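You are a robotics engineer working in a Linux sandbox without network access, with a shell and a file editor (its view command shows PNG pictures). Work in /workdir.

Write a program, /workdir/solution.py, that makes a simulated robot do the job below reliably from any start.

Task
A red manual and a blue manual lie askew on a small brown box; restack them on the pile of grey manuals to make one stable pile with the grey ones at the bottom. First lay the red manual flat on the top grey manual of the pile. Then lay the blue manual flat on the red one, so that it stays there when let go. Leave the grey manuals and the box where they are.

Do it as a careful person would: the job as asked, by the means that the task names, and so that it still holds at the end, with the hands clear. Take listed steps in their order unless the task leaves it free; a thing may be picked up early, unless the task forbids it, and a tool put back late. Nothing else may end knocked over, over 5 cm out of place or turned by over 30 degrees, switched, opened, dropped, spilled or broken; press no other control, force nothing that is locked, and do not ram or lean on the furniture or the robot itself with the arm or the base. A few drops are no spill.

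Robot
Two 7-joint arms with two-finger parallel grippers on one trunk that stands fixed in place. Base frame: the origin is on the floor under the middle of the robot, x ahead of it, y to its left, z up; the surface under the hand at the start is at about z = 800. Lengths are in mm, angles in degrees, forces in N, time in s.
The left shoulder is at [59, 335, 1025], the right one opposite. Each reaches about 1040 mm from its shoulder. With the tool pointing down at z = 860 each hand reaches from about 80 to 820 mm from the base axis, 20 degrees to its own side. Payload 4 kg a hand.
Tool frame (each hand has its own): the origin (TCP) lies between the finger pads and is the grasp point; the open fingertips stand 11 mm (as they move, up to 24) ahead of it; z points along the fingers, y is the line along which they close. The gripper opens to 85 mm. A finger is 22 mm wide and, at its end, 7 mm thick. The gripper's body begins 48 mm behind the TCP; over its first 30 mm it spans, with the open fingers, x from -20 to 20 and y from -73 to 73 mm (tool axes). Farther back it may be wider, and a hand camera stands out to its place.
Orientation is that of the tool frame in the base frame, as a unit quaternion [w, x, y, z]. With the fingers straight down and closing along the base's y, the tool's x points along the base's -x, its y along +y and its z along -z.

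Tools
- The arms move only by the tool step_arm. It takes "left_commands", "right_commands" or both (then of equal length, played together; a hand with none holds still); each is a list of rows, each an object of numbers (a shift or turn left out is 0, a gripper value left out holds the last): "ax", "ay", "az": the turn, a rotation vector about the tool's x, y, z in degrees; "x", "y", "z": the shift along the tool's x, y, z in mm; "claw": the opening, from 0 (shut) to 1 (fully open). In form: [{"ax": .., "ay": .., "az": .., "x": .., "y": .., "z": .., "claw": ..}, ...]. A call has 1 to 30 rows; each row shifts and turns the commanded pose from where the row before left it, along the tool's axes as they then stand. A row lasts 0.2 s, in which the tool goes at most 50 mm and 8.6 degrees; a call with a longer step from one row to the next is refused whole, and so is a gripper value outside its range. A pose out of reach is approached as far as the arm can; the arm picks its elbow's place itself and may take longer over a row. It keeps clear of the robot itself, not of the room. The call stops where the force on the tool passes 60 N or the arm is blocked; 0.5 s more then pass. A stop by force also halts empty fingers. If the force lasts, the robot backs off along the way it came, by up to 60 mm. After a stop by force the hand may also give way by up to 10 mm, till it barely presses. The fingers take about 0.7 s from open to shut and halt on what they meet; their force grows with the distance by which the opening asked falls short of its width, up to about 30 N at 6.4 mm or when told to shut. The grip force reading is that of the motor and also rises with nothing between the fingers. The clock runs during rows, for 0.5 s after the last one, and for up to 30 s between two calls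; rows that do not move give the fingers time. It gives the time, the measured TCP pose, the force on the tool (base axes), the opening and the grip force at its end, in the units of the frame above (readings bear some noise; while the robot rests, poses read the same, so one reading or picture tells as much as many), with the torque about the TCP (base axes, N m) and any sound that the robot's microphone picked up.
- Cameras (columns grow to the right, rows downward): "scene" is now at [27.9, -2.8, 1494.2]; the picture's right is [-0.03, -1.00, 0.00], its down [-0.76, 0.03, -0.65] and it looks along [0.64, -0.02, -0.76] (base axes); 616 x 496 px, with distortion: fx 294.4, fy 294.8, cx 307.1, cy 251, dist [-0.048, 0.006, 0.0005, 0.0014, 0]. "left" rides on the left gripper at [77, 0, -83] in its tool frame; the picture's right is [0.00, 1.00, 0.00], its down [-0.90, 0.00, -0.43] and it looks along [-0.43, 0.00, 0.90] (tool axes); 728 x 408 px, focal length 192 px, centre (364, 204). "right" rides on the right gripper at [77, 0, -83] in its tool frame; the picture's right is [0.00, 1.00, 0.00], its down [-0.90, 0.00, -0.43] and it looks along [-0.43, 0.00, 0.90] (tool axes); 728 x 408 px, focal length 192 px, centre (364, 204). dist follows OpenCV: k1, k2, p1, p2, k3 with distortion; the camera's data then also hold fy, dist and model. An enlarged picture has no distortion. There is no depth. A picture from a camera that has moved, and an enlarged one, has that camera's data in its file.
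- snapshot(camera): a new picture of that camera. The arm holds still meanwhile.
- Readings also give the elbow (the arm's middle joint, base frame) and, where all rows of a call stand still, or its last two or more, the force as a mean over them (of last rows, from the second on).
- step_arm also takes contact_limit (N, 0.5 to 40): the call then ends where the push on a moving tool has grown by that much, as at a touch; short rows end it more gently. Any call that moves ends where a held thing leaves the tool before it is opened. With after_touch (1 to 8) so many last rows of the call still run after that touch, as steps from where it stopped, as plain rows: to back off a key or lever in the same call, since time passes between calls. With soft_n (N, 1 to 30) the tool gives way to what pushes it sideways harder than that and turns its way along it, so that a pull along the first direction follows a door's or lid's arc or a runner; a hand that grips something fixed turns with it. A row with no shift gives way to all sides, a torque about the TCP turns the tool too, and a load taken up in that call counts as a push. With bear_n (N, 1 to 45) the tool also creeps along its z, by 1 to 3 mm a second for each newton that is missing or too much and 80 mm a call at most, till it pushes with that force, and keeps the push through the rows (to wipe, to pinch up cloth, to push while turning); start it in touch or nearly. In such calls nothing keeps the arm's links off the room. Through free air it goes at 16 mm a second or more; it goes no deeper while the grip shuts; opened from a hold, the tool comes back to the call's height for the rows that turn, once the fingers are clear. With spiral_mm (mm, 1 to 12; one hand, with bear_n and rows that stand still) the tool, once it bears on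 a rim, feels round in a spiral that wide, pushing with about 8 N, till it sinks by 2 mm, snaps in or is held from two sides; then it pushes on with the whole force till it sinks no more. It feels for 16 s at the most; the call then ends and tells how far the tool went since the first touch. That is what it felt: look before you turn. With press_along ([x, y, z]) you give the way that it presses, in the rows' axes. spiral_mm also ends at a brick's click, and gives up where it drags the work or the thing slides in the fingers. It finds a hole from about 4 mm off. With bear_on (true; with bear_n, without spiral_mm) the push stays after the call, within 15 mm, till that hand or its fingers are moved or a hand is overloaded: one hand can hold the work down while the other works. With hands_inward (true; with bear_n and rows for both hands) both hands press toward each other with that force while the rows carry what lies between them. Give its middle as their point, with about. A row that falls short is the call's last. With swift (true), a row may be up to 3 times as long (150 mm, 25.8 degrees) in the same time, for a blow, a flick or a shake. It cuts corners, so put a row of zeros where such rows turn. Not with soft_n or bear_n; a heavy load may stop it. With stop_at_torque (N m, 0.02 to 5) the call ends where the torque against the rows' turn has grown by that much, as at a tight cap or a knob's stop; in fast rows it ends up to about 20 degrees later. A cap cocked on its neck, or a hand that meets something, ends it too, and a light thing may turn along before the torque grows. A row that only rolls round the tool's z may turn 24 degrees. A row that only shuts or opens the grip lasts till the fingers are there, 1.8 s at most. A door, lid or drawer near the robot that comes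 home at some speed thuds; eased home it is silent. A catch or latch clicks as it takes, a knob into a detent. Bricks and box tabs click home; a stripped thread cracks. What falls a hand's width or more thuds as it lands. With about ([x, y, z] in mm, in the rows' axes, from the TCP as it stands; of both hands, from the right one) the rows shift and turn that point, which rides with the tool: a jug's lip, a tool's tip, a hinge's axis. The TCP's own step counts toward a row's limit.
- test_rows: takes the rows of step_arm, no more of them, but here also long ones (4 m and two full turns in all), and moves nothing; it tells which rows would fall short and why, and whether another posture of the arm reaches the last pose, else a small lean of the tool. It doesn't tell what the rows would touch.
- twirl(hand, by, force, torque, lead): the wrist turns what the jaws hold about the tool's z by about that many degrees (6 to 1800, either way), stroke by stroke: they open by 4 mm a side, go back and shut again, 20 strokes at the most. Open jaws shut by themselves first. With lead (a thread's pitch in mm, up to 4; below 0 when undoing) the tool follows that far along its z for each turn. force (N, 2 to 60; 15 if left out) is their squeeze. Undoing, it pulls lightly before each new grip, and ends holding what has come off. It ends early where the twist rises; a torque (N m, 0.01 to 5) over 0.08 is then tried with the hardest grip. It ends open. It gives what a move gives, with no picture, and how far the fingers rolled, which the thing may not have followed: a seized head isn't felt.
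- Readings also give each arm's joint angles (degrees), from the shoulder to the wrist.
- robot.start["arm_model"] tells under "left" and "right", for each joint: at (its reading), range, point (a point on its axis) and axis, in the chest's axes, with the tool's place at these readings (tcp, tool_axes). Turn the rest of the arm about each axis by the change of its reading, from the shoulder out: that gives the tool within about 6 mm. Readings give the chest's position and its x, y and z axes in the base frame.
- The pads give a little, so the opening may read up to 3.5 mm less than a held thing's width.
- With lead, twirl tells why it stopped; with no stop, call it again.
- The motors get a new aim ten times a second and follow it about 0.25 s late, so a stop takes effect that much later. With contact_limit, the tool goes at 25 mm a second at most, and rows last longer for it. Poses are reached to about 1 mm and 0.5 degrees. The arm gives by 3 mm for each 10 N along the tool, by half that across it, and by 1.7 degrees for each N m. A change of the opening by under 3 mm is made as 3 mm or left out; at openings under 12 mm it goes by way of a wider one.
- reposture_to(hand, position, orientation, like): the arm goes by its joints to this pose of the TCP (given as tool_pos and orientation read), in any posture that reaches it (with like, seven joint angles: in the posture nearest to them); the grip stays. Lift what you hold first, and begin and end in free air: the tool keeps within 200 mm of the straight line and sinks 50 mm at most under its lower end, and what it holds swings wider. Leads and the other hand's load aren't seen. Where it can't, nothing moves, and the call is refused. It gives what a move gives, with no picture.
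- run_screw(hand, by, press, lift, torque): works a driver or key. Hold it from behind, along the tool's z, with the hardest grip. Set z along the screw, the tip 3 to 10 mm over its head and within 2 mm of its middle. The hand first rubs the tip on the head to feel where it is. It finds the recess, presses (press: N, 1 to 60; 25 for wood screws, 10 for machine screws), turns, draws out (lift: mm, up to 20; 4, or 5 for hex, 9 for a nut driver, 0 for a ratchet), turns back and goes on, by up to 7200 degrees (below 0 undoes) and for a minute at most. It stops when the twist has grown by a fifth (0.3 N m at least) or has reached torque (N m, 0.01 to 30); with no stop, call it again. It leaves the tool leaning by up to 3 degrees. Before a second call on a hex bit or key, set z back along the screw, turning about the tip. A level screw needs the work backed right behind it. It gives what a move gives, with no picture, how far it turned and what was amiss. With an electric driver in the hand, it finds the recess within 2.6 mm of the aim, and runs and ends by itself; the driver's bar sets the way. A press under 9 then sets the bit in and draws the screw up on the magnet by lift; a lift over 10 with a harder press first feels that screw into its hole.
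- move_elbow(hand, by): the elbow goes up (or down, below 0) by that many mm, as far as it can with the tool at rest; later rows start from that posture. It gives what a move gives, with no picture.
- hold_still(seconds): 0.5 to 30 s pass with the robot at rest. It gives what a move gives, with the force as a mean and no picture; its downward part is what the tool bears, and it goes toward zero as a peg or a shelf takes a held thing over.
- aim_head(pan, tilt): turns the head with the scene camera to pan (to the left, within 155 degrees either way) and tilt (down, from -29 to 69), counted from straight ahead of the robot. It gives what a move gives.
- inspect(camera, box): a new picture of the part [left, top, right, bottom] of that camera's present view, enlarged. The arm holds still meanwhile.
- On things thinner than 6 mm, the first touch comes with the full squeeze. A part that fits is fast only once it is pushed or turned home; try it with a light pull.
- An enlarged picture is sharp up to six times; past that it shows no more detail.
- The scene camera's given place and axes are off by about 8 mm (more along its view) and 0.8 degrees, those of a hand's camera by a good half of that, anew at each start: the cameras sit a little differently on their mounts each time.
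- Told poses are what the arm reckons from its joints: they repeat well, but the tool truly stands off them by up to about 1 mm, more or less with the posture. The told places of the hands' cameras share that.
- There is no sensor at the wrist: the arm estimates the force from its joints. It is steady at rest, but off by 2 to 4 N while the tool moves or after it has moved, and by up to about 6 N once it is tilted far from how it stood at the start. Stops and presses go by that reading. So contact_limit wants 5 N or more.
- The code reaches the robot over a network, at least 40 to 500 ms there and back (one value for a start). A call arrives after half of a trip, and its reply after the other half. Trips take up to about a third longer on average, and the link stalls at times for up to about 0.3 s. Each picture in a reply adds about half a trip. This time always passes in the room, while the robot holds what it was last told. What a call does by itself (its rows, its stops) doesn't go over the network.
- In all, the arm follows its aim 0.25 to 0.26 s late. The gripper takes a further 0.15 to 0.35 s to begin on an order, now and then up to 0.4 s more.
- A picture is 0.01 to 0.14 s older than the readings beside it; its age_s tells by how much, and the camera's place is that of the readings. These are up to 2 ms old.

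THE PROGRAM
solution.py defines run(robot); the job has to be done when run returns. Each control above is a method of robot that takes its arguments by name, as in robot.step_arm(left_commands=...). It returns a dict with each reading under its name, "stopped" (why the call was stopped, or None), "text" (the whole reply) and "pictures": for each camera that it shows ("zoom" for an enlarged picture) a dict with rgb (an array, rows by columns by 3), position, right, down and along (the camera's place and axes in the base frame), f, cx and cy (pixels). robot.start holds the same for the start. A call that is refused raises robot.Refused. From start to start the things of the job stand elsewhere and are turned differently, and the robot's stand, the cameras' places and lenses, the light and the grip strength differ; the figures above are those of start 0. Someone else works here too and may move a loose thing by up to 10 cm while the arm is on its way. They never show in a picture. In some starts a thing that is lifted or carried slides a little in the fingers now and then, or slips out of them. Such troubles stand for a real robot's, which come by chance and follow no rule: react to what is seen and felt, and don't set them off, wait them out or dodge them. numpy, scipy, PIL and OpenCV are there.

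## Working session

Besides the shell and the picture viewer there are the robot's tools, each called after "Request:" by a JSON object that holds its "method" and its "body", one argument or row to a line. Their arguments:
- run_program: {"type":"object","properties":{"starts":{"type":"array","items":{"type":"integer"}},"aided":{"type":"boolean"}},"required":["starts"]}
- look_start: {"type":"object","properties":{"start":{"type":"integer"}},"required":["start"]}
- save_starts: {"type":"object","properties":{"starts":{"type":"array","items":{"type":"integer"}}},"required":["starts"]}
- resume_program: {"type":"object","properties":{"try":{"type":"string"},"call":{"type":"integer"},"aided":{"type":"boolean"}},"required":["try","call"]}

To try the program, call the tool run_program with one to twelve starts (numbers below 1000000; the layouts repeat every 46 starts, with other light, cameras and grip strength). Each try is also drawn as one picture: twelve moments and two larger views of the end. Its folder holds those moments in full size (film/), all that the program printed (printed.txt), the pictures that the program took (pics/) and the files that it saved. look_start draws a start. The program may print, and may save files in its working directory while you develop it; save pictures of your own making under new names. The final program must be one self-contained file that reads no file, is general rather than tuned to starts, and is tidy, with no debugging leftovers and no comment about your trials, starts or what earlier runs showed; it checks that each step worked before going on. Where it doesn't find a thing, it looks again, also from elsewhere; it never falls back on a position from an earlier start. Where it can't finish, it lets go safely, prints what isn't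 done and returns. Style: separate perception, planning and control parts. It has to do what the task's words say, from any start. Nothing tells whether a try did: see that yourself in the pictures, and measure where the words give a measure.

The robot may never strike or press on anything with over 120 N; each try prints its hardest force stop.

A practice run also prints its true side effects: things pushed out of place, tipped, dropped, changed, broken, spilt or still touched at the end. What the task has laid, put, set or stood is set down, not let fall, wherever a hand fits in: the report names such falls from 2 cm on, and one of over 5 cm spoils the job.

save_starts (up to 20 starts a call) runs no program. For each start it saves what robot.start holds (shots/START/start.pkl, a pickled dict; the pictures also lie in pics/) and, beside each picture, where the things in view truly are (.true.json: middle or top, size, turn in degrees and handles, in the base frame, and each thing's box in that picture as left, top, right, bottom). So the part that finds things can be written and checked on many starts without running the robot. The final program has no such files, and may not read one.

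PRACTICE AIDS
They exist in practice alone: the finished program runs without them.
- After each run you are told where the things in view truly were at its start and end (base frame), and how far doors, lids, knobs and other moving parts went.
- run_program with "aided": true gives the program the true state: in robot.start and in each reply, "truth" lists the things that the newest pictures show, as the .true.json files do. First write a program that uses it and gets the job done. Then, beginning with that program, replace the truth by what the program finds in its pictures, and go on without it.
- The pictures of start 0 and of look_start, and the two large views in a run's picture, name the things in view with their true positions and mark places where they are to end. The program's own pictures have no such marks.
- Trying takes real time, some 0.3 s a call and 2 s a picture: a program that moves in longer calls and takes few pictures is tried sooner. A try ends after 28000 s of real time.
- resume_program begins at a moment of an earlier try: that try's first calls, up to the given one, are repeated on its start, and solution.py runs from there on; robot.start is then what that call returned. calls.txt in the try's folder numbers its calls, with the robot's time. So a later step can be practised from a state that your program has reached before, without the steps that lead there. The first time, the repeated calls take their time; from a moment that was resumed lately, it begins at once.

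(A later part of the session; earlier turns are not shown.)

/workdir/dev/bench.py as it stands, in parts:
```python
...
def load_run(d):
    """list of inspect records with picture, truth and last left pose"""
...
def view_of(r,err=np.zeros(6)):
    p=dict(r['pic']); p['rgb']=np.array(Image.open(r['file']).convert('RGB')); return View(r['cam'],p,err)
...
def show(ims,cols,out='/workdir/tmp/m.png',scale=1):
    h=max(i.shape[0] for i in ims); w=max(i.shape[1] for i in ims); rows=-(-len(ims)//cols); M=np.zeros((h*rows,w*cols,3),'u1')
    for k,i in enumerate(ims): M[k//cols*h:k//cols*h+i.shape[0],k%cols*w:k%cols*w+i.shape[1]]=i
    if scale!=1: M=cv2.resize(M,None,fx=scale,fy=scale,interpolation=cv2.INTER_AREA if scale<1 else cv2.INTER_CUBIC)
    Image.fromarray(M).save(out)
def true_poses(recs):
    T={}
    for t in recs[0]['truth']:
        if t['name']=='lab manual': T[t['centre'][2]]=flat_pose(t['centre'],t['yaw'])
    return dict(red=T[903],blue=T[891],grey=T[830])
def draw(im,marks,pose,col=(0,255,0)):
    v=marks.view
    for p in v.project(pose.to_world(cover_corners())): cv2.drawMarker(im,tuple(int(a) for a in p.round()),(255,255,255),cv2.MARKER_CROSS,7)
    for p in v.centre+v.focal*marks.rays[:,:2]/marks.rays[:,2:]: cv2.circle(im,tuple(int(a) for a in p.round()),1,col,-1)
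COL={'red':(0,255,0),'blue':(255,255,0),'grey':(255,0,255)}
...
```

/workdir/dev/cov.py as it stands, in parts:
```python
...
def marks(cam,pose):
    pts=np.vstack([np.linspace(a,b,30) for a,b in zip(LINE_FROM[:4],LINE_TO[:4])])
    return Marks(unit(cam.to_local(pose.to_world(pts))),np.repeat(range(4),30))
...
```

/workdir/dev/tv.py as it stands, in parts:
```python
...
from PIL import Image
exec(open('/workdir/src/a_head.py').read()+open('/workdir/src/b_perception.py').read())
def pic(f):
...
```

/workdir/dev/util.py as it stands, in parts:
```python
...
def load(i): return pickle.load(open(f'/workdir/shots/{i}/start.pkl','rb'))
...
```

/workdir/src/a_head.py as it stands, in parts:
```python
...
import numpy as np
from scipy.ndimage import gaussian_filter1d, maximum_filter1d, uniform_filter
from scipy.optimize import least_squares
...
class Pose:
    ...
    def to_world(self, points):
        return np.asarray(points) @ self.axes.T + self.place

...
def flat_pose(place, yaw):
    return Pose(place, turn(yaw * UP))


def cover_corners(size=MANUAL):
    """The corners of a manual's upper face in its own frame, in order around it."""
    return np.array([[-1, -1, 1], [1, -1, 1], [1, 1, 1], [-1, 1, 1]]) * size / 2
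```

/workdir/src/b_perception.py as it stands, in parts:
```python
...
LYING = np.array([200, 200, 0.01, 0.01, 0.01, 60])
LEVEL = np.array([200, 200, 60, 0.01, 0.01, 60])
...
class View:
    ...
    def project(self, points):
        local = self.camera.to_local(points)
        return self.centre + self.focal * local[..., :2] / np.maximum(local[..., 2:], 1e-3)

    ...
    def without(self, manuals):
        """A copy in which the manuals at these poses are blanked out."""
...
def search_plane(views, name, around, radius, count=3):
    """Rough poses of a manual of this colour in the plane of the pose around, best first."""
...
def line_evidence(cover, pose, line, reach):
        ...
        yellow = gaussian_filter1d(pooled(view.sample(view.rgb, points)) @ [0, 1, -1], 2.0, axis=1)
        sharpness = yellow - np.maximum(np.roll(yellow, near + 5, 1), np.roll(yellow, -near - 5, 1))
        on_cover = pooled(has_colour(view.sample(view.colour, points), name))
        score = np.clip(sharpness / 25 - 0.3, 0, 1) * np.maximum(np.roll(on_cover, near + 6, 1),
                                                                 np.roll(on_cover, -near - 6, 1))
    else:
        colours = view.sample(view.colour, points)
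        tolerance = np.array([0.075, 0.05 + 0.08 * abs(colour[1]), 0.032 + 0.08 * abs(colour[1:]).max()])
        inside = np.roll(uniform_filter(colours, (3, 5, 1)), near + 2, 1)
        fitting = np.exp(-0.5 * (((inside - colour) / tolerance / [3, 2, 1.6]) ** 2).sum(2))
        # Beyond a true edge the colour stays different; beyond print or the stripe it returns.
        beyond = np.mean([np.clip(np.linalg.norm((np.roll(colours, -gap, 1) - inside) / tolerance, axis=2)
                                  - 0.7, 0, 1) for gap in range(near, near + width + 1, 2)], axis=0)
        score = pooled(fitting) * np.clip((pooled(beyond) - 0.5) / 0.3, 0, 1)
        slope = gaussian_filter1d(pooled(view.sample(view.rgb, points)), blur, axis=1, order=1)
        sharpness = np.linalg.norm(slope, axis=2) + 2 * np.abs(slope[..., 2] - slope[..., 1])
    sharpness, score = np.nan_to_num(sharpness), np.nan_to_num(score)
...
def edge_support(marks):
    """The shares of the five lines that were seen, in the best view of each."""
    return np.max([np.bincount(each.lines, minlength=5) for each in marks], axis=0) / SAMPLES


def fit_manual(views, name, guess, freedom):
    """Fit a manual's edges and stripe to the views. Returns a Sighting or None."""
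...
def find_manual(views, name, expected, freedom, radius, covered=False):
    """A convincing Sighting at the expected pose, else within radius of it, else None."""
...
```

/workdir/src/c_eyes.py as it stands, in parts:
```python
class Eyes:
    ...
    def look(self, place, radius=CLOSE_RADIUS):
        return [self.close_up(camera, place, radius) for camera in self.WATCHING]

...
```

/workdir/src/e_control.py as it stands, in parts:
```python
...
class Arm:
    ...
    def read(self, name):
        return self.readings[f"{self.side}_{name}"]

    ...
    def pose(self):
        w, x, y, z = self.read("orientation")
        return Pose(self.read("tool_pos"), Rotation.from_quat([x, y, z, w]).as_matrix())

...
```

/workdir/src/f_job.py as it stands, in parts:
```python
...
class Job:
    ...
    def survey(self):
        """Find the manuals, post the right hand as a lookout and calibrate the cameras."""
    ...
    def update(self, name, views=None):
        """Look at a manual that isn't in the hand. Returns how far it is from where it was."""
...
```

```bash
cd /workdir && cat src/f_job.py
```

```text
# ================================================================ the job

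LEFT_ASIDE = Pose([480, 560, 1060], tool_axes(-15, 25) @ turn(90 * UP))
RIGHT_ASIDE = Pose([300, -480, 1200], tool_axes(-35, 90) @ turn(-90 * UP))
# Looks by the left hand's camera: at what, and the side, pitch, roll and distance of the hand.
VIEWPOINTS = (("grey", -30, 35, 90, 340), ("red", -40, 30, 0, 300),
              ("red", 0, 45, 180, 300), ("red", -30, 35, 90, 300))
START_LEVELS = {"red": BOX_LEVELS[1], "grey": TABLE_LEVELS[2]}
ROUNDS = 10             # steps, failed or not, that are spent on one manual
MOST_PUSHES = 3

# The manual in the fingers, the tool's pose in its frame, and where it was taken from.
Load = namedtuple("Load", "name hold origin")


class Job:
    def __init__(self, robot):
        readings = dict(robot.start)
        self.arm, self.lookout = Arm(robot, "left", readings), Arm(robot, "right", readings)
        self.eyes = Eyes(robot, {"left": self.arm, "right": self.lookout})
        self.poses = {}         # of the red, the blue and the top grey manual
        self.boxes = []         # where the box under the blue manual may stand
        self.handled = set()
        self.load = None

    # ---------------------------------------------------------------- knowing where things are

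    def survey(self):
        """Find the manuals, post the right hand as a lookout and calibrate the cameras."""
        self.lookout.move(RIGHT_ASIDE, speed=200, spin=35)
        for _ in range(3):
            try:
                self.arm.travel(LEFT_ASIDE)
                self.calibrate_cameras({name: self.discover(name, level)
                                        for name, level in START_LEVELS.items()})
                return
            except Trouble as trouble:
                print(f"Surveying again: {trouble}")
        raise Impasse("the manuals could not be surveyed")

    def discover(self, name, level):
        pose = self.eyes.discover(name, level)
        if pose is None:
            self.lookout.travel(RIGHT_ASIDE)
            self.arm.move(LEFT_ASIDE.shifted([-60, 60, 60]))
            raise Trouble(f"the {name} manual isn't in sight")
        return pose

    def calibrate_cameras(self, rough):
        def watch():
            return {(camera, name): sighting for camera in Eyes.WATCHING for name, pose in rough.items()
                    for _, sighting in self.eyes.sightings(camera, pose.place, {name: pose})}

        self.lookout.travel(plan_lookout(rough["red"].place, rough["grey"].place))
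        before, sightings = watch(), []
        for name, *style in VIEWPOINTS:
            self.arm.move(plan_viewpoint(self.arm.model, rough[name].place, *style), speed=200)
            sightings += self.eyes.sightings("left", rough[name].place, rough)
        self.arm.move(LEFT_ASIDE, speed=200)
        after = watch()
        if {name for _, name in before.keys() & after.keys()} != set(rough) or any(
                before[key].pose.gap_to(after[key].pose)[0] > 6 for key in before.keys() & after.keys()):
            raise Trouble("a manual has moved")
        sightings += [(name, sighting) for (_, name), sighting in after.items()]
        errors, poses, agreements = calibrate([
            (name, sighting._replace(pose=flat_pose([*sighting.pose.place[:2], START_LEVELS[name]],
                                                    sighting.pose.yaw)))
            for name, sighting in sightings])
        agreeing = [sighting.marks[0].view.name for (name, sighting), share in zip(sightings, agreements)
                    if name == "red" and share > 0.7]
        poses = {name: laid_flat(pose) for name, pose in poses.items()}
        if agreeing.count("left") < 2 or len(set(agreeing)) < 3 or None in poses.values():
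            raise Trouble("the cameras don't agree")
        self.eyes.mount_errors.update(errors)
        self.poses = dict(poses, blue=poses["red"].shifted(-THICKNESS * UP))

    def update(self, name, views=None):
        """Look at a manual that isn't in the hand. Returns how far it is from where it was."""
        old = self.poses[name]
        above = [pose for pose in self.poses.values() if pose.place[2] > old.place[2] + THICKNESS / 2]
        over = [pose for pose in above if overlap(old, pose)]
        unplaced = name == "blue" and not self.boxes
        if not over:
            new = self.eyes.locate(name, old, above, views) or self.eyes.rediscover(name)
            new = new and (laid_flat(new) or new)
        elif unplaced or not any(np.all(np.less(misfit(pose, old.shifted(
                (pose.place[2] - old.place[2] - THICKNESS) * UP)), (25, 6))) and
                pose.place[2] < old.place[2] + 2.5 * THICKNESS for pose in over):
            new = self.eyes.locate_covered(name, old, above, views) or (None if unplaced else old)
        else:
            new = old
        if new is None:
            raise Trouble(f"the {name} manual isn't in sight")
        self.poses[name] = new
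        shift = np.linalg.norm(new.to_world(cover_corners()) - old.to_world(cover_corners()), axis=1).max()
        if name == "blue" and (unplaced or shift > 8 and name not in self.handled):
            self.boxes.append(box_block(new))
        return shift

    def observe(self):
        """Bring the poses of all manuals up to date, from the top down."""
        views = None
        for name in sorted(self.poses, key=lambda name: -self.poses[name].place[2]):
            place = self.poses[name].place
            if views is None or np.linalg.norm(place - middle) > 70:
                views, middle = self.eyes.look(place, CLOSE_RADIUS + 20), place
            self.update(name, views)

    def confirm(self, name):
        if self.update(name) > 4:
            raise Trouble(f"the {name} manual has moved")

    def blocks(self, without):
        """What the hand and the manual that it handles must keep clear of."""
        return (pile_blocks(self.poses["grey"]) + self.boxes +
                [Block(self.poses[name], MANUAL) for name in ("red", "blue") if name != without])

    # ---------------------------------------------------------------- the steps

    def stack(self, name, below):
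        """Make one manual lie flat and square on another."""
        pushes = 0
        for _ in range(ROUNDS):
            try:
                self.observe()
                manual, support = self.poses[name], self.poses[below]
                if not lies_on(manual, support):
                    self.transfer(name, below)
                    continue
                aside, askew = misfit(manual, support)
                push = (aside > 4.5 or askew > 2) and pushes < MOST_PUSHES and plan_push(
                    self.arm.model, manual, squared_on(support, manual.yaw), self.blocks(name))
                if not push:
                    return
                pushes += 1
                self.push(name, push)
            except Trouble as trouble:
                print(f"Starting over with the {name} manual: {trouble}")
                self.stand_clear()
        raise Impasse(f"the {name} manual could not be laid on the {below} one")

    def transfer(self, name, below):
        manual = self.poses[name]
        plan = plan_pinch(self.arm.model, manual, self.poses[below], self.blocks(name))
        if plan is None:
            raise Impasse(f"there is no way to take the {name} manual where it lies")
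        hold, goal = plan
        self.pinch(name, hold)
        self.set_down(self.carry(below, goal.yaw))

    def pinch(self, name, hold):
        waiting = drawn_back(self.poses[name] @ hold)
        self.arm.travel(hover_over(waiting))
        self.arm.open_to(APPROACH_OPENING)
        self.confirm(name)
        self.arm.move(waiting.shifted(50 * UP), waiting)
        self.confirm(name)
        self.arm.creep((self.poses[name] @ hold).shifted(UP))
        self.handled.add(name)
        self.arm.open_to(0)
        if not self.arm.holds_one_manual:
            raise Trouble(f"the fingers shut to {self.arm.opening:.0f} mm")
        self.load = Load(name, hold, self.poses[name])

    def carry_through(self, poses, **pace):
        self.arm.move(*[pose @ self.load.hold for pose in poses], **pace)
        self.poses[self.load.name] = poses[-1]
        if not self.arm.holds_one_manual:
            raise Trouble("it slipped out of the fingers")

    def review_load(self, below, yaw):
        """See how the manual sits in the fingers and where it is to go; plan its setdown anew."""
        name, hold, _ = self.load
        expected = self.arm.pose @ hold.inverse()
        views = self.eyes.look(expected.place, CLOSE_RADIUS + 30)
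        manual = self.eyes.locate(name, expected, views=views)
        if manual is None:
            raise Trouble("it can't be seen in the fingers")
        hold = manual.inverse() @ self.arm.pose
        if abs(hold.axes[2, 1]) > np.cos(np.radians(3)):        # a slight droop goes as it lands
            hold = Pose(hold.place * [1, 1, 0], tool_axes(heading(hold.axes[:, 2])))
        self.load = self.load._replace(hold=hold)
        self.poses[name] = manual
        near = np.linalg.norm((self.poses[below].place - manual.place)[:2]) < 90
        self.update(below, views if near else None)
        self.poses[name] = self.arm.pose @ hold.inverse()
        for askew in (0, 8, -8, 16, -16, 28, -28):
            goal = squared_on(self.poses[below], yaw).stepped([0, 0, 0, 0, 0, askew])
            setdown = plan_setdown(self.arm.model, hold, goal, self.blocks(name))
            if setdown:
                return setdown
        raise Trouble("it can't be let go as it is held")

    def carry(self, below, yaw):
        """Bring the held manual to just above its place. Returns the Setdown."""
        name = self.load.name
        self.carry_through([self.load.origin.shifted(LIFT * UP)], speed=50)
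        for share in (0.5, 1.0):
            setdown = self.review_load(below, yaw)
            swing = plan_swing(self.arm.model, self.load.hold, self.poses[name], setdown.resting,
                               self.blocks(name))
            if swing is None:
                raise Trouble("the way to the pile isn't free")
            self.carry_through(swing[0][:int(np.ceil(share * len(swing[0])))], speed=120, spin=25)
            self.arm.raise_elbow()
        height = self.poses[name].place[2]
        for _ in range(4):
            setdown = self.review_load(below, yaw)
            descent = plan_descent(setdown, height, self.blocks(name))
            distance, angle = self.poses[name].gap_to(descent[-1])
            if distance < 15 and angle < 5:
                self.carry_through(descent[-1:], speed=40, spin=10)
                return setdown
            self.carry_through(descent, speed=60, spin=12)
        raise Trouble("it keeps shifting")

    def set_down(self, setdown):
        name, hold, _ = self.load
        self.arm.creep(setdown.touching @ hold)
        self.load, self.poses[name] = None, setdown.resting
        self.arm.open_to(setdown.opening, stages=3)
        for deeper in (0, 3, 6):
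            dipped = setdown.dipped.shifted(-deeper * UP)
            self.arm.creep(dipped)
            self.update(name)
            self.arm.creep(drawn_back(dipped, 18))
            if self.update(name) < 6:
                break
        self.arm.move(drawn_back(dipped, 55), speed=60)
        self.arm.move(self.arm.pose.shifted(70 * UP))

    def push(self, name, push):
        above = push.start.shifted(45 * UP)
        distance, angle = self.arm.pose.gap_to(above)
        if distance > 90 or angle > 35:
            self.arm.travel(hover_over(push.start))
        self.arm.open_to(0)
        self.arm.move(above)
        self.confirm(name)
        self.arm.creep(push.start)
        self.arm.creep(push.end)
        self.poses[name] = push.outcome
        self.arm.move(drawn_back(push.end, 12), drawn_back(push.end, 25).shifted(55 * UP), speed=80)

    def put_back(self):
        """Return the held manual to where it was taken from."""
        name, hold, origin = self.load
        manual = self.arm.pose @ hold.inverse()
        high = manual.shifted(max(0.0, origin.place[2] + LIFT - manual.place[2]) * UP)
        swing = plan_swing(self.arm.model, hold, high, origin, self.blocks(name))
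        path = swing[0] if swing else [high.shifted(60 * UP), origin.shifted((60 + LIFT) * UP)]
        self.carry_through([high, *path, origin.shifted(LIFT * UP)], speed=100, spin=25)
        self.arm.creep(origin @ hold)
        self.poses[name] = origin

    def stand_clear(self):
        """Let go of what is held where it is borne, and take the hand out of the way."""
        try:
            if self.load and self.arm.holds_one_manual:
                self.put_back()
        except Trouble as trouble:
            print(f"Setting it down where it is: {trouble}")
            with suppress(Trouble):
                self.arm.creep(self.arm.pose.shifted((TABLE_Z + 50 - self.arm.pose.place[2]) * UP))
        self.load = None
        if self.arm.pose.place[2] < HOVER_Z - 80:
            with suppress(Trouble):
                if 5 < self.arm.opening < APPROACH_OPENING - 5:
                    self.arm.open_to(APPROACH_OPENING)
                self.arm.creep(drawn_back(self.arm.pose))
        with suppress(Trouble):
            self.arm.travel(LEFT_ASIDE)

    def finish(self):
        """Take the hand away and see that the pile stays as it was laid."""
        self.arm.travel(LEFT_ASIDE)
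        self.observe()
        return lies_on(self.poses["blue"], self.poses["red"]) and lies_on(self.poses["red"],
                                                                          self.poses["grey"])


def run(robot):
    job = Job(robot)
    undone = ["lay the red manual on the grey pile", "lay the blue manual on the red one"]
    try:
        job.survey()
        job.stack("red", below="grey")
        undone.pop(0)
        for _ in range(2):
            job.stack("blue", below="red")
            if job.finish():
                print("Done: the red manual lies on the grey pile and the blue one on the red.")
                return
        raise Impasse("the pile didn't stay as it was laid")
    except (Trouble, Impasse) as trouble:
        job.stand_clear()
        print(f"Not done: {'; '.join(undone)} ({trouble}).")
```

Request:
{"method": "run_program", "body": {
  "starts": [4,5,9,10],
  "aided": true
}}

```text
start 4: the program ran to its end; ended at 95 s after 56 calls; force stops 0; side effects: none; picture: runs/008_start4/film.png
truly, at the start (base frame, mm): lab manual middle [629.0, 50.0, 903.0], turned -30.0 degrees; lab manual middle [777.0, 226.0, 830.0], turned 49.0 degrees; lab manual middle [636.0, 43.0, 891.0], turned -45.0 degrees; burn paper box middle [636.0, 43.0, 842.0], turned -45.0 degrees
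truly, at the end (base frame, mm): lab manual middle [629.0, 50.0, 903.0], turned -30.0 degrees; lab manual middle [777.0, 226.0, 830.0], turned 49.0 degrees; lab manual middle [636.0, 43.0, 891.0], turned -45.0 degrees; burn paper box middle [636.0, 43.0, 842.0], turned -45.0 degrees; tied lead coil middle [805.0, -227.0, 828.0], turned -8.0 degrees; tied lead coil middle [812.0, -36.0, 828.0], turned 66.0 degrees; tied lead coil middle [805.0, -227.0, 809.0], turned -45.0 degrees; tied lead coil middle [812.0, -36.0, 809.0], turned 29.0 degrees
Starting over with the red manual: the blue manual isn't in sight
Starting over with the red manual: the blue manual isn't in sight
Starting over with the red manual: the blue manual isn't in sight
Starting over with the red manual: the blue manual isn't in sight
Starting over with the red manual: the blue manual isn't in sight
Starting over with the red manual: the blue manual isn't in sight
Starting over with the red manual: the blue manual isn't in sight
Starting over with the red manual: the blue manual isn't in sight
Starting over with the red manual: the blue manual isn't in sight
Starting over with the red manual: the blue manual isn't in sight
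Not done: lay the red manual on the grey pile; lay the blue manual on the red one (the red manual could not be laid on the grey one).

start 5: the program ran to its end; ended at 143 s after 74 calls; force stops 0; side effects: none; picture: runs/008_start5/film.png
truly, at the start (base frame, mm): lab manual middle [480.0, -310.0, 903.0], turned -75.0 degrees; lab manual middle [900.0, -219.0, 830.0], turned 4.0 degrees; lab manual middle [480.0, -320.0, 891.0], turned -90.0 degrees; burn paper box middle [480.0, -320.0, 842.0], turned -90.0 degrees; tied lead coil middle [600.0, -559.0, 828.0], turned -53.0 degrees; tied lead coil middle [600.0, -559.0, 809.0], turned -90.0 degrees
truly, at the end (base frame, mm): lab manual middle [480.0, -310.0, 903.0], turned -75.0 degrees; lab manual middle [900.0, -219.0, 830.0], turned 4.0 degrees; lab manual middle [480.0, -320.0, 891.0], turned -90.0 degrees; burn paper box middle [480.0, -320.0, 842.0], turned -90.0 degrees; socket tower middle [560.0, -749.0, 920.0], turned -70.0 degrees; tied lead coil middle [600.0, -559.0, 828.0], turned -53.0 degrees
Surveying again: the cameras don't agree
Surveying again: the cameras don't agree
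Surveying again: a manual has moved
Not done: lay the red manual on the grey pile; lay the blue manual on the red one (the manuals could not be surveyed).

start 9: the program ran to its end; ended at 88 s after 56 calls; force stops 0; side effects: none; picture: runs/008_start9/film.png
truly, at the start (base frame, mm): lab manual middle [629.0, 50.0, 903.0], turned -30.0 degrees; lab manual middle [1022.0, 471.0, 830.0], turned 49.0 degrees; lab manual middle [636.0, 43.0, 891.0], turned -45.0 degrees; burn paper box middle [636.0, 43.0, 842.0], turned -45.0 degrees
truly, at the end (base frame, mm): lab manual middle [629.0, 50.0, 903.0], turned -30.0 degrees; lab manual middle [1022.0, 471.0, 830.0], turned 49.0 degrees; lab manual middle [636.0, 43.0, 891.0], turned -45.0 degrees; burn paper box middle [636.0, 43.0, 842.0], turned -45.0 degrees
Starting over with the red manual: the blue manual isn't in sight
Starting over with the red manual: the blue manual isn't in sight
Starting over with the red manual: the blue manual isn't in sight
Starting over with the red manual: the blue manual isn't in sight
Starting over with the red manual: the blue manual isn't in sight
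Starting over with the red manual: the blue manual isn't in sight
Starting over with the red manual: the blue manual isn't in sight
Starting over with the red manual: the blue manual isn't in sight
Starting over with the red manual: the blue manual isn't in sight
Starting over with the red manual: the blue manual isn't in sight
Not done: lay the red manual on the grey pile; lay the blue manual on the red one (the red manual could not be laid on the grey one).

start 10: the program ran to its end; ended at 69 s after 56 calls; force stops 0; side effects: none; picture: runs/008_start10/film.png
truly, at the start (base frame, mm): lab manual middle [629.0, 120.0, 903.0], turned -30.0 degrees; lab manual middle [836.0, 355.0, 830.0], turned 49.0 degrees; lab manual middle [636.0, 113.0, 891.0], turned -45.0 degrees; burn paper box middle [636.0, 113.0, 842.0], turned -45.0 degrees
truly, at the end (base frame, mm): lab manual middle [629.0, 120.0, 903.0], turned -30.0 degrees; lab manual middle [836.0, 355.0, 830.0], turned 49.0 degrees; lab manual middle [636.0, 113.0, 891.0], turned -45.0 degrees; burn paper box middle [636.0, 113.0, 842.0], turned -45.0 degrees; tied lead coil middle [864.0, -98.0, 828.0], turned -8.0 degrees
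Starting over with the red manual: the blue manual isn't in sight
Starting over with the red manual: the blue manual isn't in sight
Starting over with the red manual: the blue manual isn't in sight
Starting over with the red manual: the blue manual isn't in sight
Starting over with the red manual: the blue manual isn't in sight
Starting over with the red manual: the blue manual isn't in sight
Starting over with the red manual: the blue manual isn't in sight
Starting over with the red manual: the blue manual isn't in sight
Starting over with the red manual: the blue manual isn't in sight
Starting over with the red manual: the blue manual isn't in sight
Not done: lay the red manual on the grey pile; lay the blue manual on the red one (the red manual could not be laid on the grey one).
```

```bash
cd /workdir && cat runs/008_start4/brief.txt | cut -c1-220 | head -70; ls runs/008_start4/pics | head -80; cat dev/bench.py
```

```text
#1 step_a r t4.0 p[300,-480,1200] F[0,1,1] w85.1/0.0 q[-11,-4,19,82,1,102,176] e1445  
#2 repost l t19.6 p[480,560,1060] F[-1,0,-3] w85.1/0.0 q[-63,18,2,121,99,-65,-46] e1426  
#3 inspec scene [629,50,903]-30/0 [777,226,830]49/0 [636,43,891]-45/0
#4 inspec scene [629,50,903]-30/0 [777,226,830]49/0 [636,43,891]-45/0
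   -> discover red [628.4,48.3,907.5]-30.0/0.0 err [-0.6 -1.7  4.5 -0. ]
#5 inspec scene [629,50,903]-30/0 [777,226,830]49/0 [636,43,891]-45/0
#6 inspec scene [629,50,903]-30/0 [777,226,830]49/0 [636,43,891]-45/0
   -> discover grey [778.9,225.2,834.2]49.0/0.0 err [ 1.9 -0.8  4.2 -0. ]
#7 repost r t28.6 p[643,-137,1207] F[-1,2,-1] w85.1/0.0 q[-1,33,0,46,-41,90,74] e1378  
#8 inspec scene [629,50,903]-30/0 [777,226,830]49/0 [636,43,891]-45/0
#9 inspec scene [629,50,903]-30/0 [777,226,830]49/0 [636,43,891]-45/0
#10 inspec right [629,50,903]-30/0 [777,226,830]49/0 [636,43,891]-45/0
#11 inspec right [629,50,903]-30/0 [777,226,830]49/0 [636,43,891]-45/0
#12 step_a l t34.7 p[621,351,977] F[1,-1,-3] w85.1/0.0 q[-33,29,-10,110,102,-44,-53] e1392  
#13 inspec left [629,50,903]-30/0 [777,226,830]49/0 [636,43,891]-45/0
#14 step_a l t40.1 p[551,212,1012] F[0,0,-4] w85.1/0.0 q[-24,28,-7,110,110,-62,-138] e1398  
#15 inspec left [629,50,903]-30/0 [777,226,830]49/0 [636,43,891]-45/0
#16 step_a l t46.1 p[546,188,1035] F[-1,-1,-2] w85.1/0.0 q[-20,21,-14,102,129,-56,-78] e1418  
#17 step_a l t50.9 p[541,168,1055] F[0,0,-2] w85.1/0.1 q[-25,12,-28,111,131,-37,-5] e1436  
#18 inspec left [629,50,903]-30/0 [777,226,830]49/0 [636,43,891]-45/0
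#19 step_a l t57.0 p[532,195,1021] F[0,0,-3] w85.1/0.1 q[-30,19,-21,119,108,-45,-57] e1424  
#20 inspec left [629,50,903]-30/0 [777,226,830]49/0 [636,43,891]-45/0
#21 step_a l t61.8 p[480,560,1062] F[-1,0,-2] w85.1/0.0 q[-65,17,-1,120,100,-64,-47] e1427  
#22 inspec scene [629,50,903]-30/0 [777,226,830]49/0 [636,43,891]-45/0
#23 inspec scene [629,50,903]-30/0 [777,226,830]49/0 [636,43,891]-45/0
#24 inspec right [629,50,903]-30/0 [777,226,830]49/0 [636,43,891]-45/0
#25 inspec right [629,50,903]-30/0 [777,226,830]49/0 [636,43,891]-45/0
#26 inspec scene [629,50,903]-30/0 [777,226,830]49/0 [636,43,891]-45/0
#27 inspec right [629,50,903]-30/0 [777,226,830]49/0 [636,43,891]-45/0
   -> locate red [629.3,49.2,902.8]-30.1/0.0 err [ 0.3 -0.8 -0.2 -0.1]
   -> locate_covered blue None
== stand_clear []
#28 repost l t68.7 p[480,560,1060] F[-2,0,-2] w85.1/0.1 q[-65,18,-1,120,100,-64,-46] e1425  
#29 inspec scene [629,50,903]-30/0 [777,226,830]49/0 [636,43,891]-45/0
#30 inspec right [629,50,903]-30/0 [777,226,830]49/0 [636,43,891]-45/0
   -> locate red [629.3,49.2,902.8]-30.0/0.0 err [ 0.3 -0.8 -0.2 -0. ]
   -> locate_covered blue None
== stand_clear []
#31 repost l t71.5 p[480,560,1060] F[-2,0,-2] w85.1/0.0 q[-65,18,-1,120,100,-64,-46] e1425  
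#32 inspec scene [629,50,903]-30/0 [777,226,830]49/0 [636,43,891]-45/0
#33 inspec right [629,50,903]-30/0 [777,226,830]49/0 [636,43,891]-45/0
   -> locate red [629.3,49.2,902.8]-30.1/0.0 err [ 0.3 -0.8 -0.2 -0.1]
   -> locate_covered blue None
== stand_clear []
#34 repost l t74.3 p[480,560,1060] F[-2,0,-2] w85.1/0.2 q[-65,18,-1,120,100,-64,-46] e1425  
#35 inspec scene [629,50,903]-30/0 [777,226,830]49/0 [636,43,891]-45/0
#36 inspec right [629,50,903]-30/0 [777,226,830]49/0 [636,43,891]-45/0
   -> locate red [629.3,49.2,902.8]-30.0/0.0 err [ 0.3 -0.8 -0.2 -0. ]
   -> locate_covered blue None
== stand_clear []
#37 repost l t77.0 p[480,560,1060] F[-2,0,-2] w85.1/0.1 q[-65,18,-1,120,100,-64,-46] e1425  
#38 inspec scene [629,50,903]-30/0 [777,226,830]49/0 [636,43,891]-45/0
#39 inspec right [629,50,903]-30/0 [777,226,830]49/0 [636,43,891]-45/0
   -> locate red [629.3,49.2,902.8]-30.0/0.0 err [ 0.3 -0.8 -0.2 -0. ]
   -> locate_covered blue None
== stand_clear []
#40 repost l t79.8 p[480,560,1060] F[-2,0,-2] w85.1/0.0 q[-65,18,-1,120,100,-64,-46] e1425  
#41 inspec scene [629,50,903]-30/0 [777,226,830]49/0 [636,43,891]-45/0
#42 inspec right [629,50,903]-30/0 [777,226,830]49/0 [636,43,891]-45/0
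   -> locate red [629.3,49.2,902.8]-30.0/0.0 err [ 0.3 -0.8 -0.2 -0. ]
   -> locate_covered blue None
== stand_clear []
#43 repost l t82.6 p[480,560,1060] F[-2,0,-2] w85.1/0.0 q[-65,18,-1,120,100,-64,-46] e1425  
#44 inspec scene [629,50,903]-30/0 [777,226,830]49/0 [636,43,891]-45/0
#45 inspec right [629,50,903]-30/0 [777,226,830]49/0 [636,43,891]-45/0
   -> locate red [629.3,49.2,902.8]-30.0/0.0 err [ 0.3 -0.8 -0.2 -0. ]
   -> locate_covered blue None
== stand_clear []
#46 repost l t85.3 p[480,560,1060] F[-2,0,-2] w85.1/0.0 q[-65,18,-1,120,100,-64,-46] e1425  
#47 inspec scene [629,50,903]-30/0 [777,226,830]49/0 [636,43,891]-45/0
000_left.json
000_left.png
000_right.json
000_right.png
000_scene.json
000_scene.png
004_zoom.json
004_zoom.png
005_zoom.json
005_zoom.png
006_zoom.json
006_zoom.png
007_zoom.json
007_zoom.png
010_zoom.json
010_zoom.png
011_zoom.json
011_zoom.png
012_zoom.json
012_zoom.png
013_zoom.json
013_zoom.png
016_zoom.json
016_zoom.png
019_zoom.json
019_zoom.png
023_zoom.json
023_zoom.png
027_zoom.json
027_zoom.png
029_zoom.json
029_zoom.png
031_zoom.json
031_zoom.png
032_zoom.json
032_zoom.png
033_zoom.json
033_zoom.png
034_zoom.json
034_zoom.png
035_zoom.json
035_zoom.png
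038_zoom.json
038_zoom.png
039_zoom.json
039_zoom.png
041_zoom.json
041_zoom.png
042_zoom.json
042_zoom.png
045_zoom.json
045_zoom.png
046_zoom.json
046_zoom.png
048_zoom.json
048_zoom.png
049_zoom.json
049_zoom.png
052_zoom.json
052_zoom.png
053_zoom.json
053_zoom.png
055_zoom.json
055_zoom.png
056_zoom.json
056_zoom.png
059_zoom.json
059_zoom.png
060_zoom.json
060_zoom.png
062_zoom.json
062_zoom.png
063_zoom.json
063_zoom.png
066_zoom.json
066_zoom.png
067_zoom.json
067_zoom.png
import sys,json,glob,time,pickle,numpy as np,cv2,os
from PIL import Image
exec(''.join(open(f).read() for f in sorted(glob.glob('/workdir/src/[a-e]_*.py'))))
np.set_printoptions(suppress=True,precision=1,linewidth=200)
def load_run(d):
    """list of inspect records with picture, truth and last left pose"""
    recs=[json.loads(l) for l in open(d+'/log.jsonl')]; files=sorted(glob.glob(d+'/pics/*_zoom.png')); out=[]; last=None
    for r in recs:
        if 'left_tool_pos' in r: last=r
        if r['call']=='inspect':
            f=files[len(out)]; p={k:(np.array(v) if isinstance(v,list) else v) for k,v in r['pic']['zoom'].items()}
            out.append(dict(n=r['n'],cam=r['kw']['camera'],file=f,pic=p,truth=r.get('truth'),arm=last))
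    return out
def view_of(r,err=np.zeros(6)):
    p=dict(r['pic']); p['rgb']=np.array(Image.open(r['file']).convert('RGB')); return View(r['cam'],p,err)
def tool_of(r):
    w,x,y,z=r['arm']['left_orientation']; return Pose(r['arm']['left_tool_pos'],Rotation.from_quat([x,y,z,w]).as_matrix())
def show(ims,cols,out='/workdir/tmp/m.png',scale=1):
    h=max(i.shape[0] for i in ims); w=max(i.shape[1] for i in ims); rows=-(-len(ims)//cols); M=np.zeros((h*rows,w*cols,3),'u1')
    for k,i in enumerate(ims): M[k//cols*h:k//cols*h+i.shape[0],k%cols*w:k%cols*w+i.shape[1]]=i
    if scale!=1: M=cv2.resize(M,None,fx=scale,fy=scale,interpolation=cv2.INTER_AREA if scale<1 else cv2.INTER_CUBIC)
    Image.fromarray(M).save(out)
def true_poses(recs):
    T={}
    for t in recs[0]['truth']:
        if t['name']=='lab manual': T[t['centre'][2]]=flat_pose(t['centre'],t['yaw'])
    return dict(red=T[903],blue=T[891],grey=T[830])
def draw(im,marks,pose,col=(0,255,0)):
    v=marks.view
    for p in v.project(pose.to_world(cover_corners())): cv2.drawMarker(im,tuple(int(a) for a in p.round()),(255,255,255),cv2.MARKER_CROSS,7)
    for p in v.centre+v.focal*marks.rays[:,:2]/marks.rays[:,2:]: cv2.circle(im,tuple(int(a) for a in p.round()),1,col,-1)
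COL={'red':(0,255,0),'blue':(255,255,0),'grey':(255,0,255)}
def err(p,t): return np.r_[p.place-t.place,wrap(p.yaw-t.yaw,180)]
```

```bash
cd /workdir && cat runs/008_start5/brief.txt | cut -c1-220 | head -90
```

```text
#1 step_a r t2.4 p[300,-480,1200] F[1,1,-1] w85.1/0.1 q[74,-30,58,83,27,111,136] e1391  
#2 repost l t13.2 p[480,560,1060] F[1,0,-2] w85.1/0.1 q[-63,18,2,121,99,-65,-46] e1425  
#3 inspec scene [480,-310,903]-75/0 [900,-219,830]4/0 [480,-320,891]-90/0
#4 inspec scene [480,-310,903]-75/0 [900,-219,830]4/0 [480,-320,891]-90/0
   -> discover red [471.3,-324.3,880.4]-76.0/0.0 err [ -8.7  -4.3 -10.6  14. ]
#5 inspec scene [480,-310,903]-75/0 [900,-219,830]4/0 [480,-320,891]-90/0
#6 inspec scene [480,-310,903]-75/0 [900,-219,830]4/0 [480,-320,891]-90/0
   -> discover grey [896.9,-240.0,803.1]3.1/0.0 err [ -3.1 -21.  -26.9  -0.9]
#7 repost r t21.5 p[368,-478,1207] F[1,2,0] w85.1/0.1 q[-55,-4,8,95,-41,92,94] e1445  
#8 inspec scene [480,-310,903]-75/0 [900,-219,830]4/0 [480,-320,891]-90/0
#9 inspec scene [480,-310,903]-75/0 [900,-219,830]4/0 [480,-320,891]-90/0
#10 inspec right [480,-310,903]-75/0 [900,-219,830]4/0 [480,-320,891]-90/0
#11 inspec right [480,-310,903]-75/0 [900,-219,830]4/0 [480,-320,891]-90/0
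#12 step_a l t29.7 p[775,-80,948] F[0,0,-2] w85.1/0.1 q[18,52,-5,69,113,-25,-92] e1286  
#13 inspec left [480,-310,903]-75/0 [900,-219,830]4/0 [480,-320,891]-90/0 [900,-219,818]-3/0 [900,-219,806]-10/0
#14 step_a l t34.7 p[491,-145,985] F[-1,-1,1] w85.1/0.2 q[21,41,-5,90,108,-57,-149] e1343  
#15 inspec left [480,-310,903]-75/0 [900,-219,830]4/0 [480,-320,891]-90/0 [900,-219,818]-3/0
#16 step_a l t40.1 p[473,-162,1008] F[1,0,-1] w85.1/0.1 q[26,36,-8,81,131,-54,-88] e1364  
#17 step_a l t44.9 p[458,-177,1028] F[0,-1,-1] w85.1/0.1 q[22,30,-24,90,147,-31,-24] e1391  
#18 inspec left [480,-310,903]-75/0 [900,-219,830]4/0 [480,-320,891]-90/0
#19 step_a l t50.8 p[466,-150,994] F[0,0,0] w85.1/0.0 q[14,34,-23,99,111,-35,-67] e1373  
#20 inspec left [480,-310,903]-75/0 [900,-219,830]4/0 [480,-320,891]-90/0
#21 step_a l t58.0 p[482,560,1063] F[-1,3,-3] w85.1/0.1 q[-56,17,10,120,99,-67,-47] e1426  
#22 inspec scene [480,-310,903]-75/0 [900,-219,830]4/0 [480,-320,891]-90/0
#23 inspec scene [480,-310,903]-75/0 [900,-219,830]4/0 [480,-320,891]-90/0
#24 inspec right [480,-310,903]-75/0 [900,-219,830]4/0 [480,-320,891]-90/0
#25 inspec right [480,-310,903]-75/0 [900,-219,830]4/0 [480,-320,891]-90/0
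#26 repost l t61.2 p[480,560,1060] F[0,4,0] w85.1/0.1 q[-63,18,1,121,99,-65,-46] e1426  
#27 inspec scene [480,-310,903]-75/0 [900,-219,830]4/0 [480,-320,891]-90/0
#28 inspec scene [480,-310,903]-75/0 [900,-219,830]4/0 [480,-320,891]-90/0
   -> discover red [471.3,-324.3,880.4]-76.0/0.0 err [ -8.7  -4.3 -10.6  14. ]
#29 inspec scene [480,-310,903]-75/0 [900,-219,830]4/0 [480,-320,891]-90/0
#30 inspec scene [480,-310,903]-75/0 [900,-219,830]4/0 [480,-320,891]-90/0
   -> discover grey [845.6,-234.1,840.3]3.0/0.0 err [-54.4 -15.1  10.3  -1. ]
#31 repost r t63.7 p[374,-482,1207] F[2,1,-1] w85.1/0.1 q[-54,-1,8,92,-41,94,96] e1446  
#32 inspec scene [480,-310,903]-75/0 [900,-219,830]4/0 [480,-320,891]-90/0
#33 inspec scene [480,-310,903]-75/0 [900,-219,830]4/0 [480,-320,891]-90/0
#34 inspec right [480,-310,903]-75/0 [900,-219,830]4/0 [480,-320,891]-90/0
#35 inspec right [480,-310,903]-75/0 [900,-219,830]4/0 [480,-320,891]-90/0
#36 step_a l t71.3 p[761,-51,984] F[-1,1,0] w85.1/0.0 q[10,52,-8,62,123,-43,-92] e1285  
#37 inspec left [480,-310,903]-75/0 [900,-219,830]4/0 [480,-320,891]-90/0 [900,-219,818]-3/0 [900,-219,806]-10/0
#38 step_a l t76.7 p[490,-144,984] F[0,0,-1] w85.1/0.0 q[19,41,-8,90,110,-55,-150] e1342  
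#39 inspec left [480,-310,903]-75/0 [900,-219,830]4/0 [480,-320,891]-90/0 [900,-219,818]-3/0
#40 step_a l t81.7 p[474,-161,1007] F[1,0,2] w85.1/0.0 q[23,37,-13,81,135,-52,-90] e1362  
#41 step_a l t86.3 p[458,-177,1028] F[0,0,0] w85.1/0.0 q[19,31,-29,91,150,-30,-26] e1388  
#42 inspec left [480,-310,903]-75/0 [900,-219,830]4/0 [480,-320,891]-90/0
#43 step_a l t92.1 p[466,-149,994] F[2,0,0] w85.1/0.1 q[11,35,-28,99,116,-32,-70] e1370  
#44 inspec left [480,-310,903]-75/0 [900,-219,830]4/0 [480,-320,891]-90/0
#45 step_a l t99.4 p[478,561,1059] F[-1,2,0] w85.1/0.0 q[-65,18,-1,121,100,-65,-46] e1425  
#46 inspec scene [480,-310,903]-75/0 [900,-219,830]4/0 [480,-320,891]-90/0
#47 inspec scene [480,-310,903]-75/0 [900,-219,830]4/0 [480,-320,891]-90/0
#48 inspec right [480,-310,903]-75/0 [900,-219,830]4/0 [480,-320,891]-90/0
#49 inspec right [480,-310,903]-75/0 [900,-219,830]4/0 [480,-320,891]-90/0
#50 repost l t102.7 p[480,560,1060] F[-1,2,-1] w85.1/0.0 q[-65,18,-1,120,100,-64,-46] e1425  
#51 inspec scene [480,-310,903]-75/0 [900,-219,830]4/0 [480,-320,891]-90/0
#52 inspec scene [480,-310,903]-75/0 [900,-219,830]4/0 [480,-320,891]-90/0
   -> discover red [471.3,-324.3,880.3]-76.0/0.0 err [ -8.7  -4.3 -10.7  14. ]
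#53 inspec scene [480,-310,903]-75/0 [900,-219,830]4/0 [480,-320,891]-90/0
#54 inspec scene [480,-310,903]-75/0 [900,-219,830]4/0 [480,-320,891]-90/0
   -> discover grey [846.2,-234.2,839.9]3.1/0.0 err [-53.8 -15.2   9.9  -0.9]
#55 repost r t105.2 p[374,-482,1207] F[0,3,2] w85.1/0.0 q[-54,-1,8,93,-41,94,96] e1446  
#56 inspec scene [480,-310,903]-75/0 [900,-219,830]4/0 [480,-320,891]-90/0
#57 inspec scene [480,-310,903]-75/0 [900,-219,830]4/0 [480,-320,891]-90/0
#58 inspec right [480,-310,903]-75/0 [900,-219,830]4/0 [480,-320,891]-90/0
#59 inspec right [480,-310,903]-75/0 [900,-219,830]4/0 [480,-320,891]-90/0
#60 step_a l t112.9 p[765,-49,982] F[0,0,-2] w85.1/0.1 q[10,52,-8,61,124,-43,-93] e1283  
#61 inspec left [480,-310,903]-75/0 [900,-219,830]4/0 [480,-320,891]-90/0 [900,-219,818]-3/0 [900,-219,806]-10/0
#62 step_a l t118.2 p[490,-144,986] F[2,0,1] w85.1/0.0 q[18,41,-9,90,110,-55,-149] e1342  
#63 inspec left [480,-310,903]-75/0 [900,-219,830]4/0 [480,-320,891]-90/0 [900,-219,818]-3/0
#64 step_a l t123.6 p[474,-161,1007] F[2,-1,-1] w85.1/0.1 q[22,37,-14,80,135,-53,-91] e1360  
#65 step_a l t128.2 p[459,-178,1028] F[0,0,0] w85.1/0.1 q[19,31,-30,90,153,-29,-28] e1387  
#66 inspec left [480,-310,903]-75/0 [900,-219,830]4/0 [480,-320,891]-90/0
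#67 step_a l t133.7 p[465,-149,995] F[2,2,0] w85.1/0.0 q[10,36,-29,99,117,-32,-71] e1368  
#68 inspec left [480,-310,903]-75/0 [900,-219,830]4/0 [480,-320,891]-90/0
#69 step_a l t140.8 p[477,560,1058] F[1,1,-3] w85.1/0.0 q[-67,18,-3,121,100,-64,-46] e1425  
#70 inspec scene [480,-310,903]-75/0 [900,-219,830]4/0 [480,-320,891]-90/0
#71 inspec scene [480,-310,903]-75/0 [900,-219,830]4/0 [480,-320,891]-90/0
#72 inspec right [480,-310,903]-75/0 [900,-219,830]4/0 [480,-320,891]-90/0
#73 inspec right [480,-310,903]-75/0 [900,-219,830]4/0 [480,-320,891]-90/0
== stand_clear []
#74 repost l t143.3 p[480,560,1060] F[-1,1,-2] w85.1/0.1 q[-64,18,0,120,100,-64,-47] e1426  
```

```bash
cd /workdir && cat > dev/replay.py <<'EOF'
"""Replay a logged run through the current code (the calls must come in the same order)."""
import sys,json,glob,time,pickle,numpy as np,cv2,os
from PIL import Image
exec(open('/workdir/dev/bench.py').read()); exec(open('/workdir/src/f_job.py').read())
class End(Exception): pass
class Fake:
    class Refused(Exception): pass
    def __init__(s,d,until=None):
        s.d=d; s.recs=[json.loads(l) for l in open(d+'/log.jsonl')]; s.i=0; s.z=0; s.until=until
        s.files=sorted(glob.glob(d+'/pics/*_zoom.png'))
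        k=int(d.rstrip('/').split('start')[-1])
        s.start=pickle.load(open(d+'/start.pkl','rb')) if os.path.exists(d+'/start.pkl') else pickle.load(open(f'/workdir/shots/{k}/start.pkl','rb'))
        s.truth=None
    def __getattr__(s,name):
        def call(**kw):
            if s.i>=len(s.recs) or (s.until and s.i>=s.until): raise End
            r=dict(s.recs[s.i])
            if r['call']!=name or (name=='inspect' and r['kw']['camera']!=kw['camera']): raise End(f'diverged at {r["n"]}: {name} vs {r["call"]}')
            s.i+=1
            if r.get('refused'): raise s.Refused(r['refused'])
            if name=='inspect':
                p={k:(np.array(v) if isinstance(v,list) else v) for k,v in r['pic']['zoom'].items()}
                p['rgb']=np.array(Image.open(s.files[s.z]).convert('RGB')); s.z+=1; r['pictures']={'zoom':p}; s.truth=r.get('truth')
            return r
        return call
def overlay(views,sighting,name,extra=()):
    ims=[]
    for v in views:
        im=np.nan_to_num(v.rgb).clip(0,255).astype('u1').copy()
        if sighting:
            for m in sighting.marks:
                if m.view is v: draw(im,m,sighting.pose,COL[name])
        for p in extra: cv2.polylines(im,[v.project(p.to_world(cover_corners())).round().astype(np.int32)],True,(255,128,0),1)
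        ims.append(im)
    return ims
EOF
cat > tmp/a.py <<'EOF'
exec(open('/workdir/dev/replay.py').read())
r=Fake('/workdir/runs/008_start4'); job=Job(r); job.survey(); print(job.eyes.mount_errors)
views=job.eyes.look(job.poses['red'].place,240)
job.update('red',views)
vs=[v.without([job.poses['red']]) for v in views]
for g in search_plane(vs,'blue',job.poses['blue'],110): print(g.place,g.yaw)
s=fit_manual(vs,'blue',flat_pose([636,43,891],-45),LYING); print(s and (s.pose.place,s.pose.yaw,edge_support(s.marks)))
show(overlay(vs,s,'blue'),2)
EOF
python3 tmp/a.py
```

```text
{'scene': array([-4.4, -1. ,  2.1, -0.2,  0.2, -0.1]), 'right': array([ 1.9, -1.1, -1.3, -0. ,  0.1, -0.1]), 'left': array([ 0.6, -1.8,  3. , -0.1,  0.3,  0.1])}
[639.7  43.2 891. ] -45.05680263214903
(array([636.1,  42.1, 891. ]), np.float64(-44.79061727337887), array([0. , 0. , 0.2, 0. , 0. ]))
```

View /workdir/tmp/m.png

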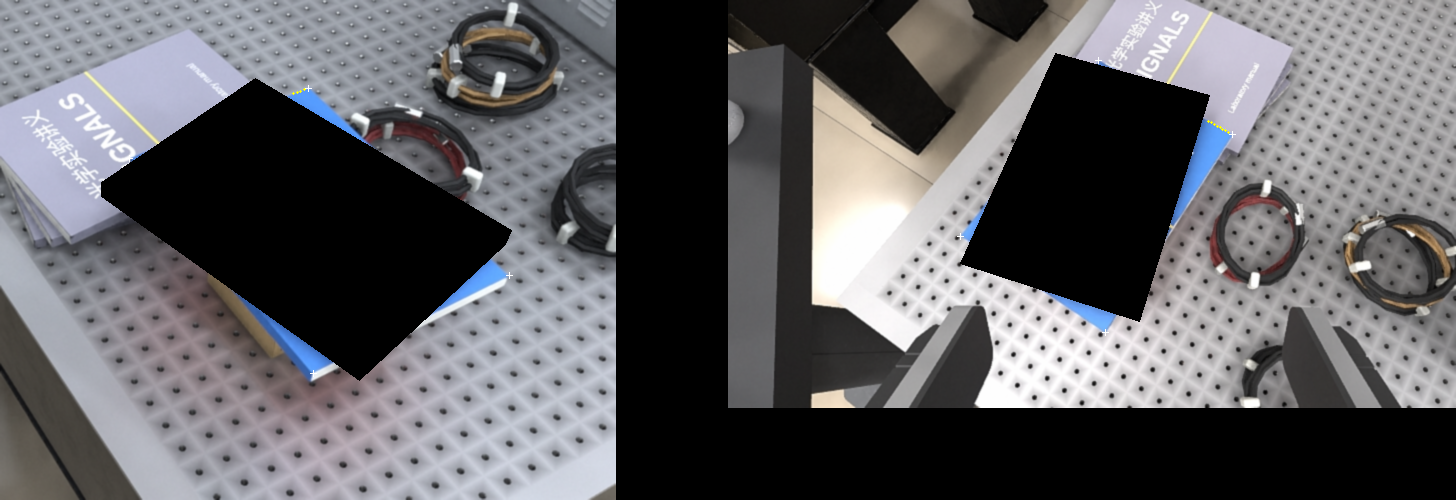

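```bash
cd /workdir && python3 - <<'EOF'
import re
p='src/b_perception.py'; s=open(p).read()
s=s.replace("inside = np.roll(uniform_filter(colours, (3, 5, 1)), near + 2, 1)","inside = np.roll(cv2.filter2D(colours, -1, np.full((3, 5), 1 / 15)), near + 2, 1)")
open(p,'w').write(s)
p='src/a_head.py'; s=open(p).read()
s=s.replace("gaussian_filter1d, maximum_filter1d, uniform_filter","gaussian_filter1d, maximum_filter1d")
open(p,'w').write(s)
EOF
python3 tmp/a.py
cat > tmp/b.py <<'EOF'
exec(open('/workdir/dev/replay.py').read())
recs=load_run('/workdir/runs/008_start5'); T=true_poses(recs)
ims=[]
for r in recs[:16]:
    v=view_of(r); im=v.rgb.clip(0,255).astype('u1').copy()
    for name in ('red','grey'):
        s=find_manual([v],name,T[name],LEVEL,60)
        if s: draw(im,s.marks[0],s.pose,COL[name]); print(r['n'],r['cam'],name,err(s.pose,T[name]),edge_support(s.marks).round(2)*10)
    ims.append(im)
show(ims[:12],3,scale=0.8)
EOF
python3 tmp/b.py
```

```text
{'scene': array([-4.4, -1. ,  2.2, -0.2,  0.2, -0.1]), 'right': array([ 1.9, -1.1, -1.3, -0. ,  0.1, -0.1]), 'left': array([ 0.6, -1.8,  3. , -0.1,  0.3,  0.1])}
[639.7  43.2 891. ] -45.06171163627608
(array([636.4,  42.1, 891. ]), np.float64(-45.10049594627747), array([0.4, 0.5, 0.2, 0.2, 0. ]))
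4 scene red [ -8.7 -14.3 -22.6  -1. ] [10.   9.8 10.   9.8 10. ]
6 scene grey [-54.6 -15.   10.6  -1. ] [0.  9.6 5.2 5.2 9.6]
8 scene red [ -8.6 -14.4 -22.6  -1. ] [10.   9.8 10.   9.8 10. ]
9 scene grey [-54.9 -14.9  10.7  -1. ] [0.  9.6 5.2 5.2 9.6]
10 right red [ 9.7 -3.5  2.9 -0.1] [ 9.8  9.2 10.   9.8 10. ]
11 right grey [12.3 -3.7  3.1 -0.1] [ 8.3  6.2 10.   9.  10. ]
13 left grey [-0.3  5.8  7.2  0. ] [10.   9.8  5.6  9.6 10. ]
15 left red [ 4.7 10.9  6.1 -0.6] [0.  0.  9.8 8.3 9.6]
18 left red [-3.6  2.5  6.3 -0.1] [10.   9.4  9.8  7.3 10. ]
20 left red [ 2.8  3.   5.7 -0.1] [ 9.8  9.6  9.8  8.1 10. ]
22 scene red [ -8.6 -14.3 -22.7  -1. ] [10.   9.8 10.   9.8 10. ]
23 scene grey [-54.1 -15.1  10.1  -0.9] [0.  9.6 4.4 5.4 9.6]
24 right red [ 9.8 -3.4  2.8 -0.2] [10.   9.2 10.   9.8 10. ]
25 right grey [12.5 -3.6  3.  -0.2] [ 8.3  5.4 10.   9.2 10. ]
```

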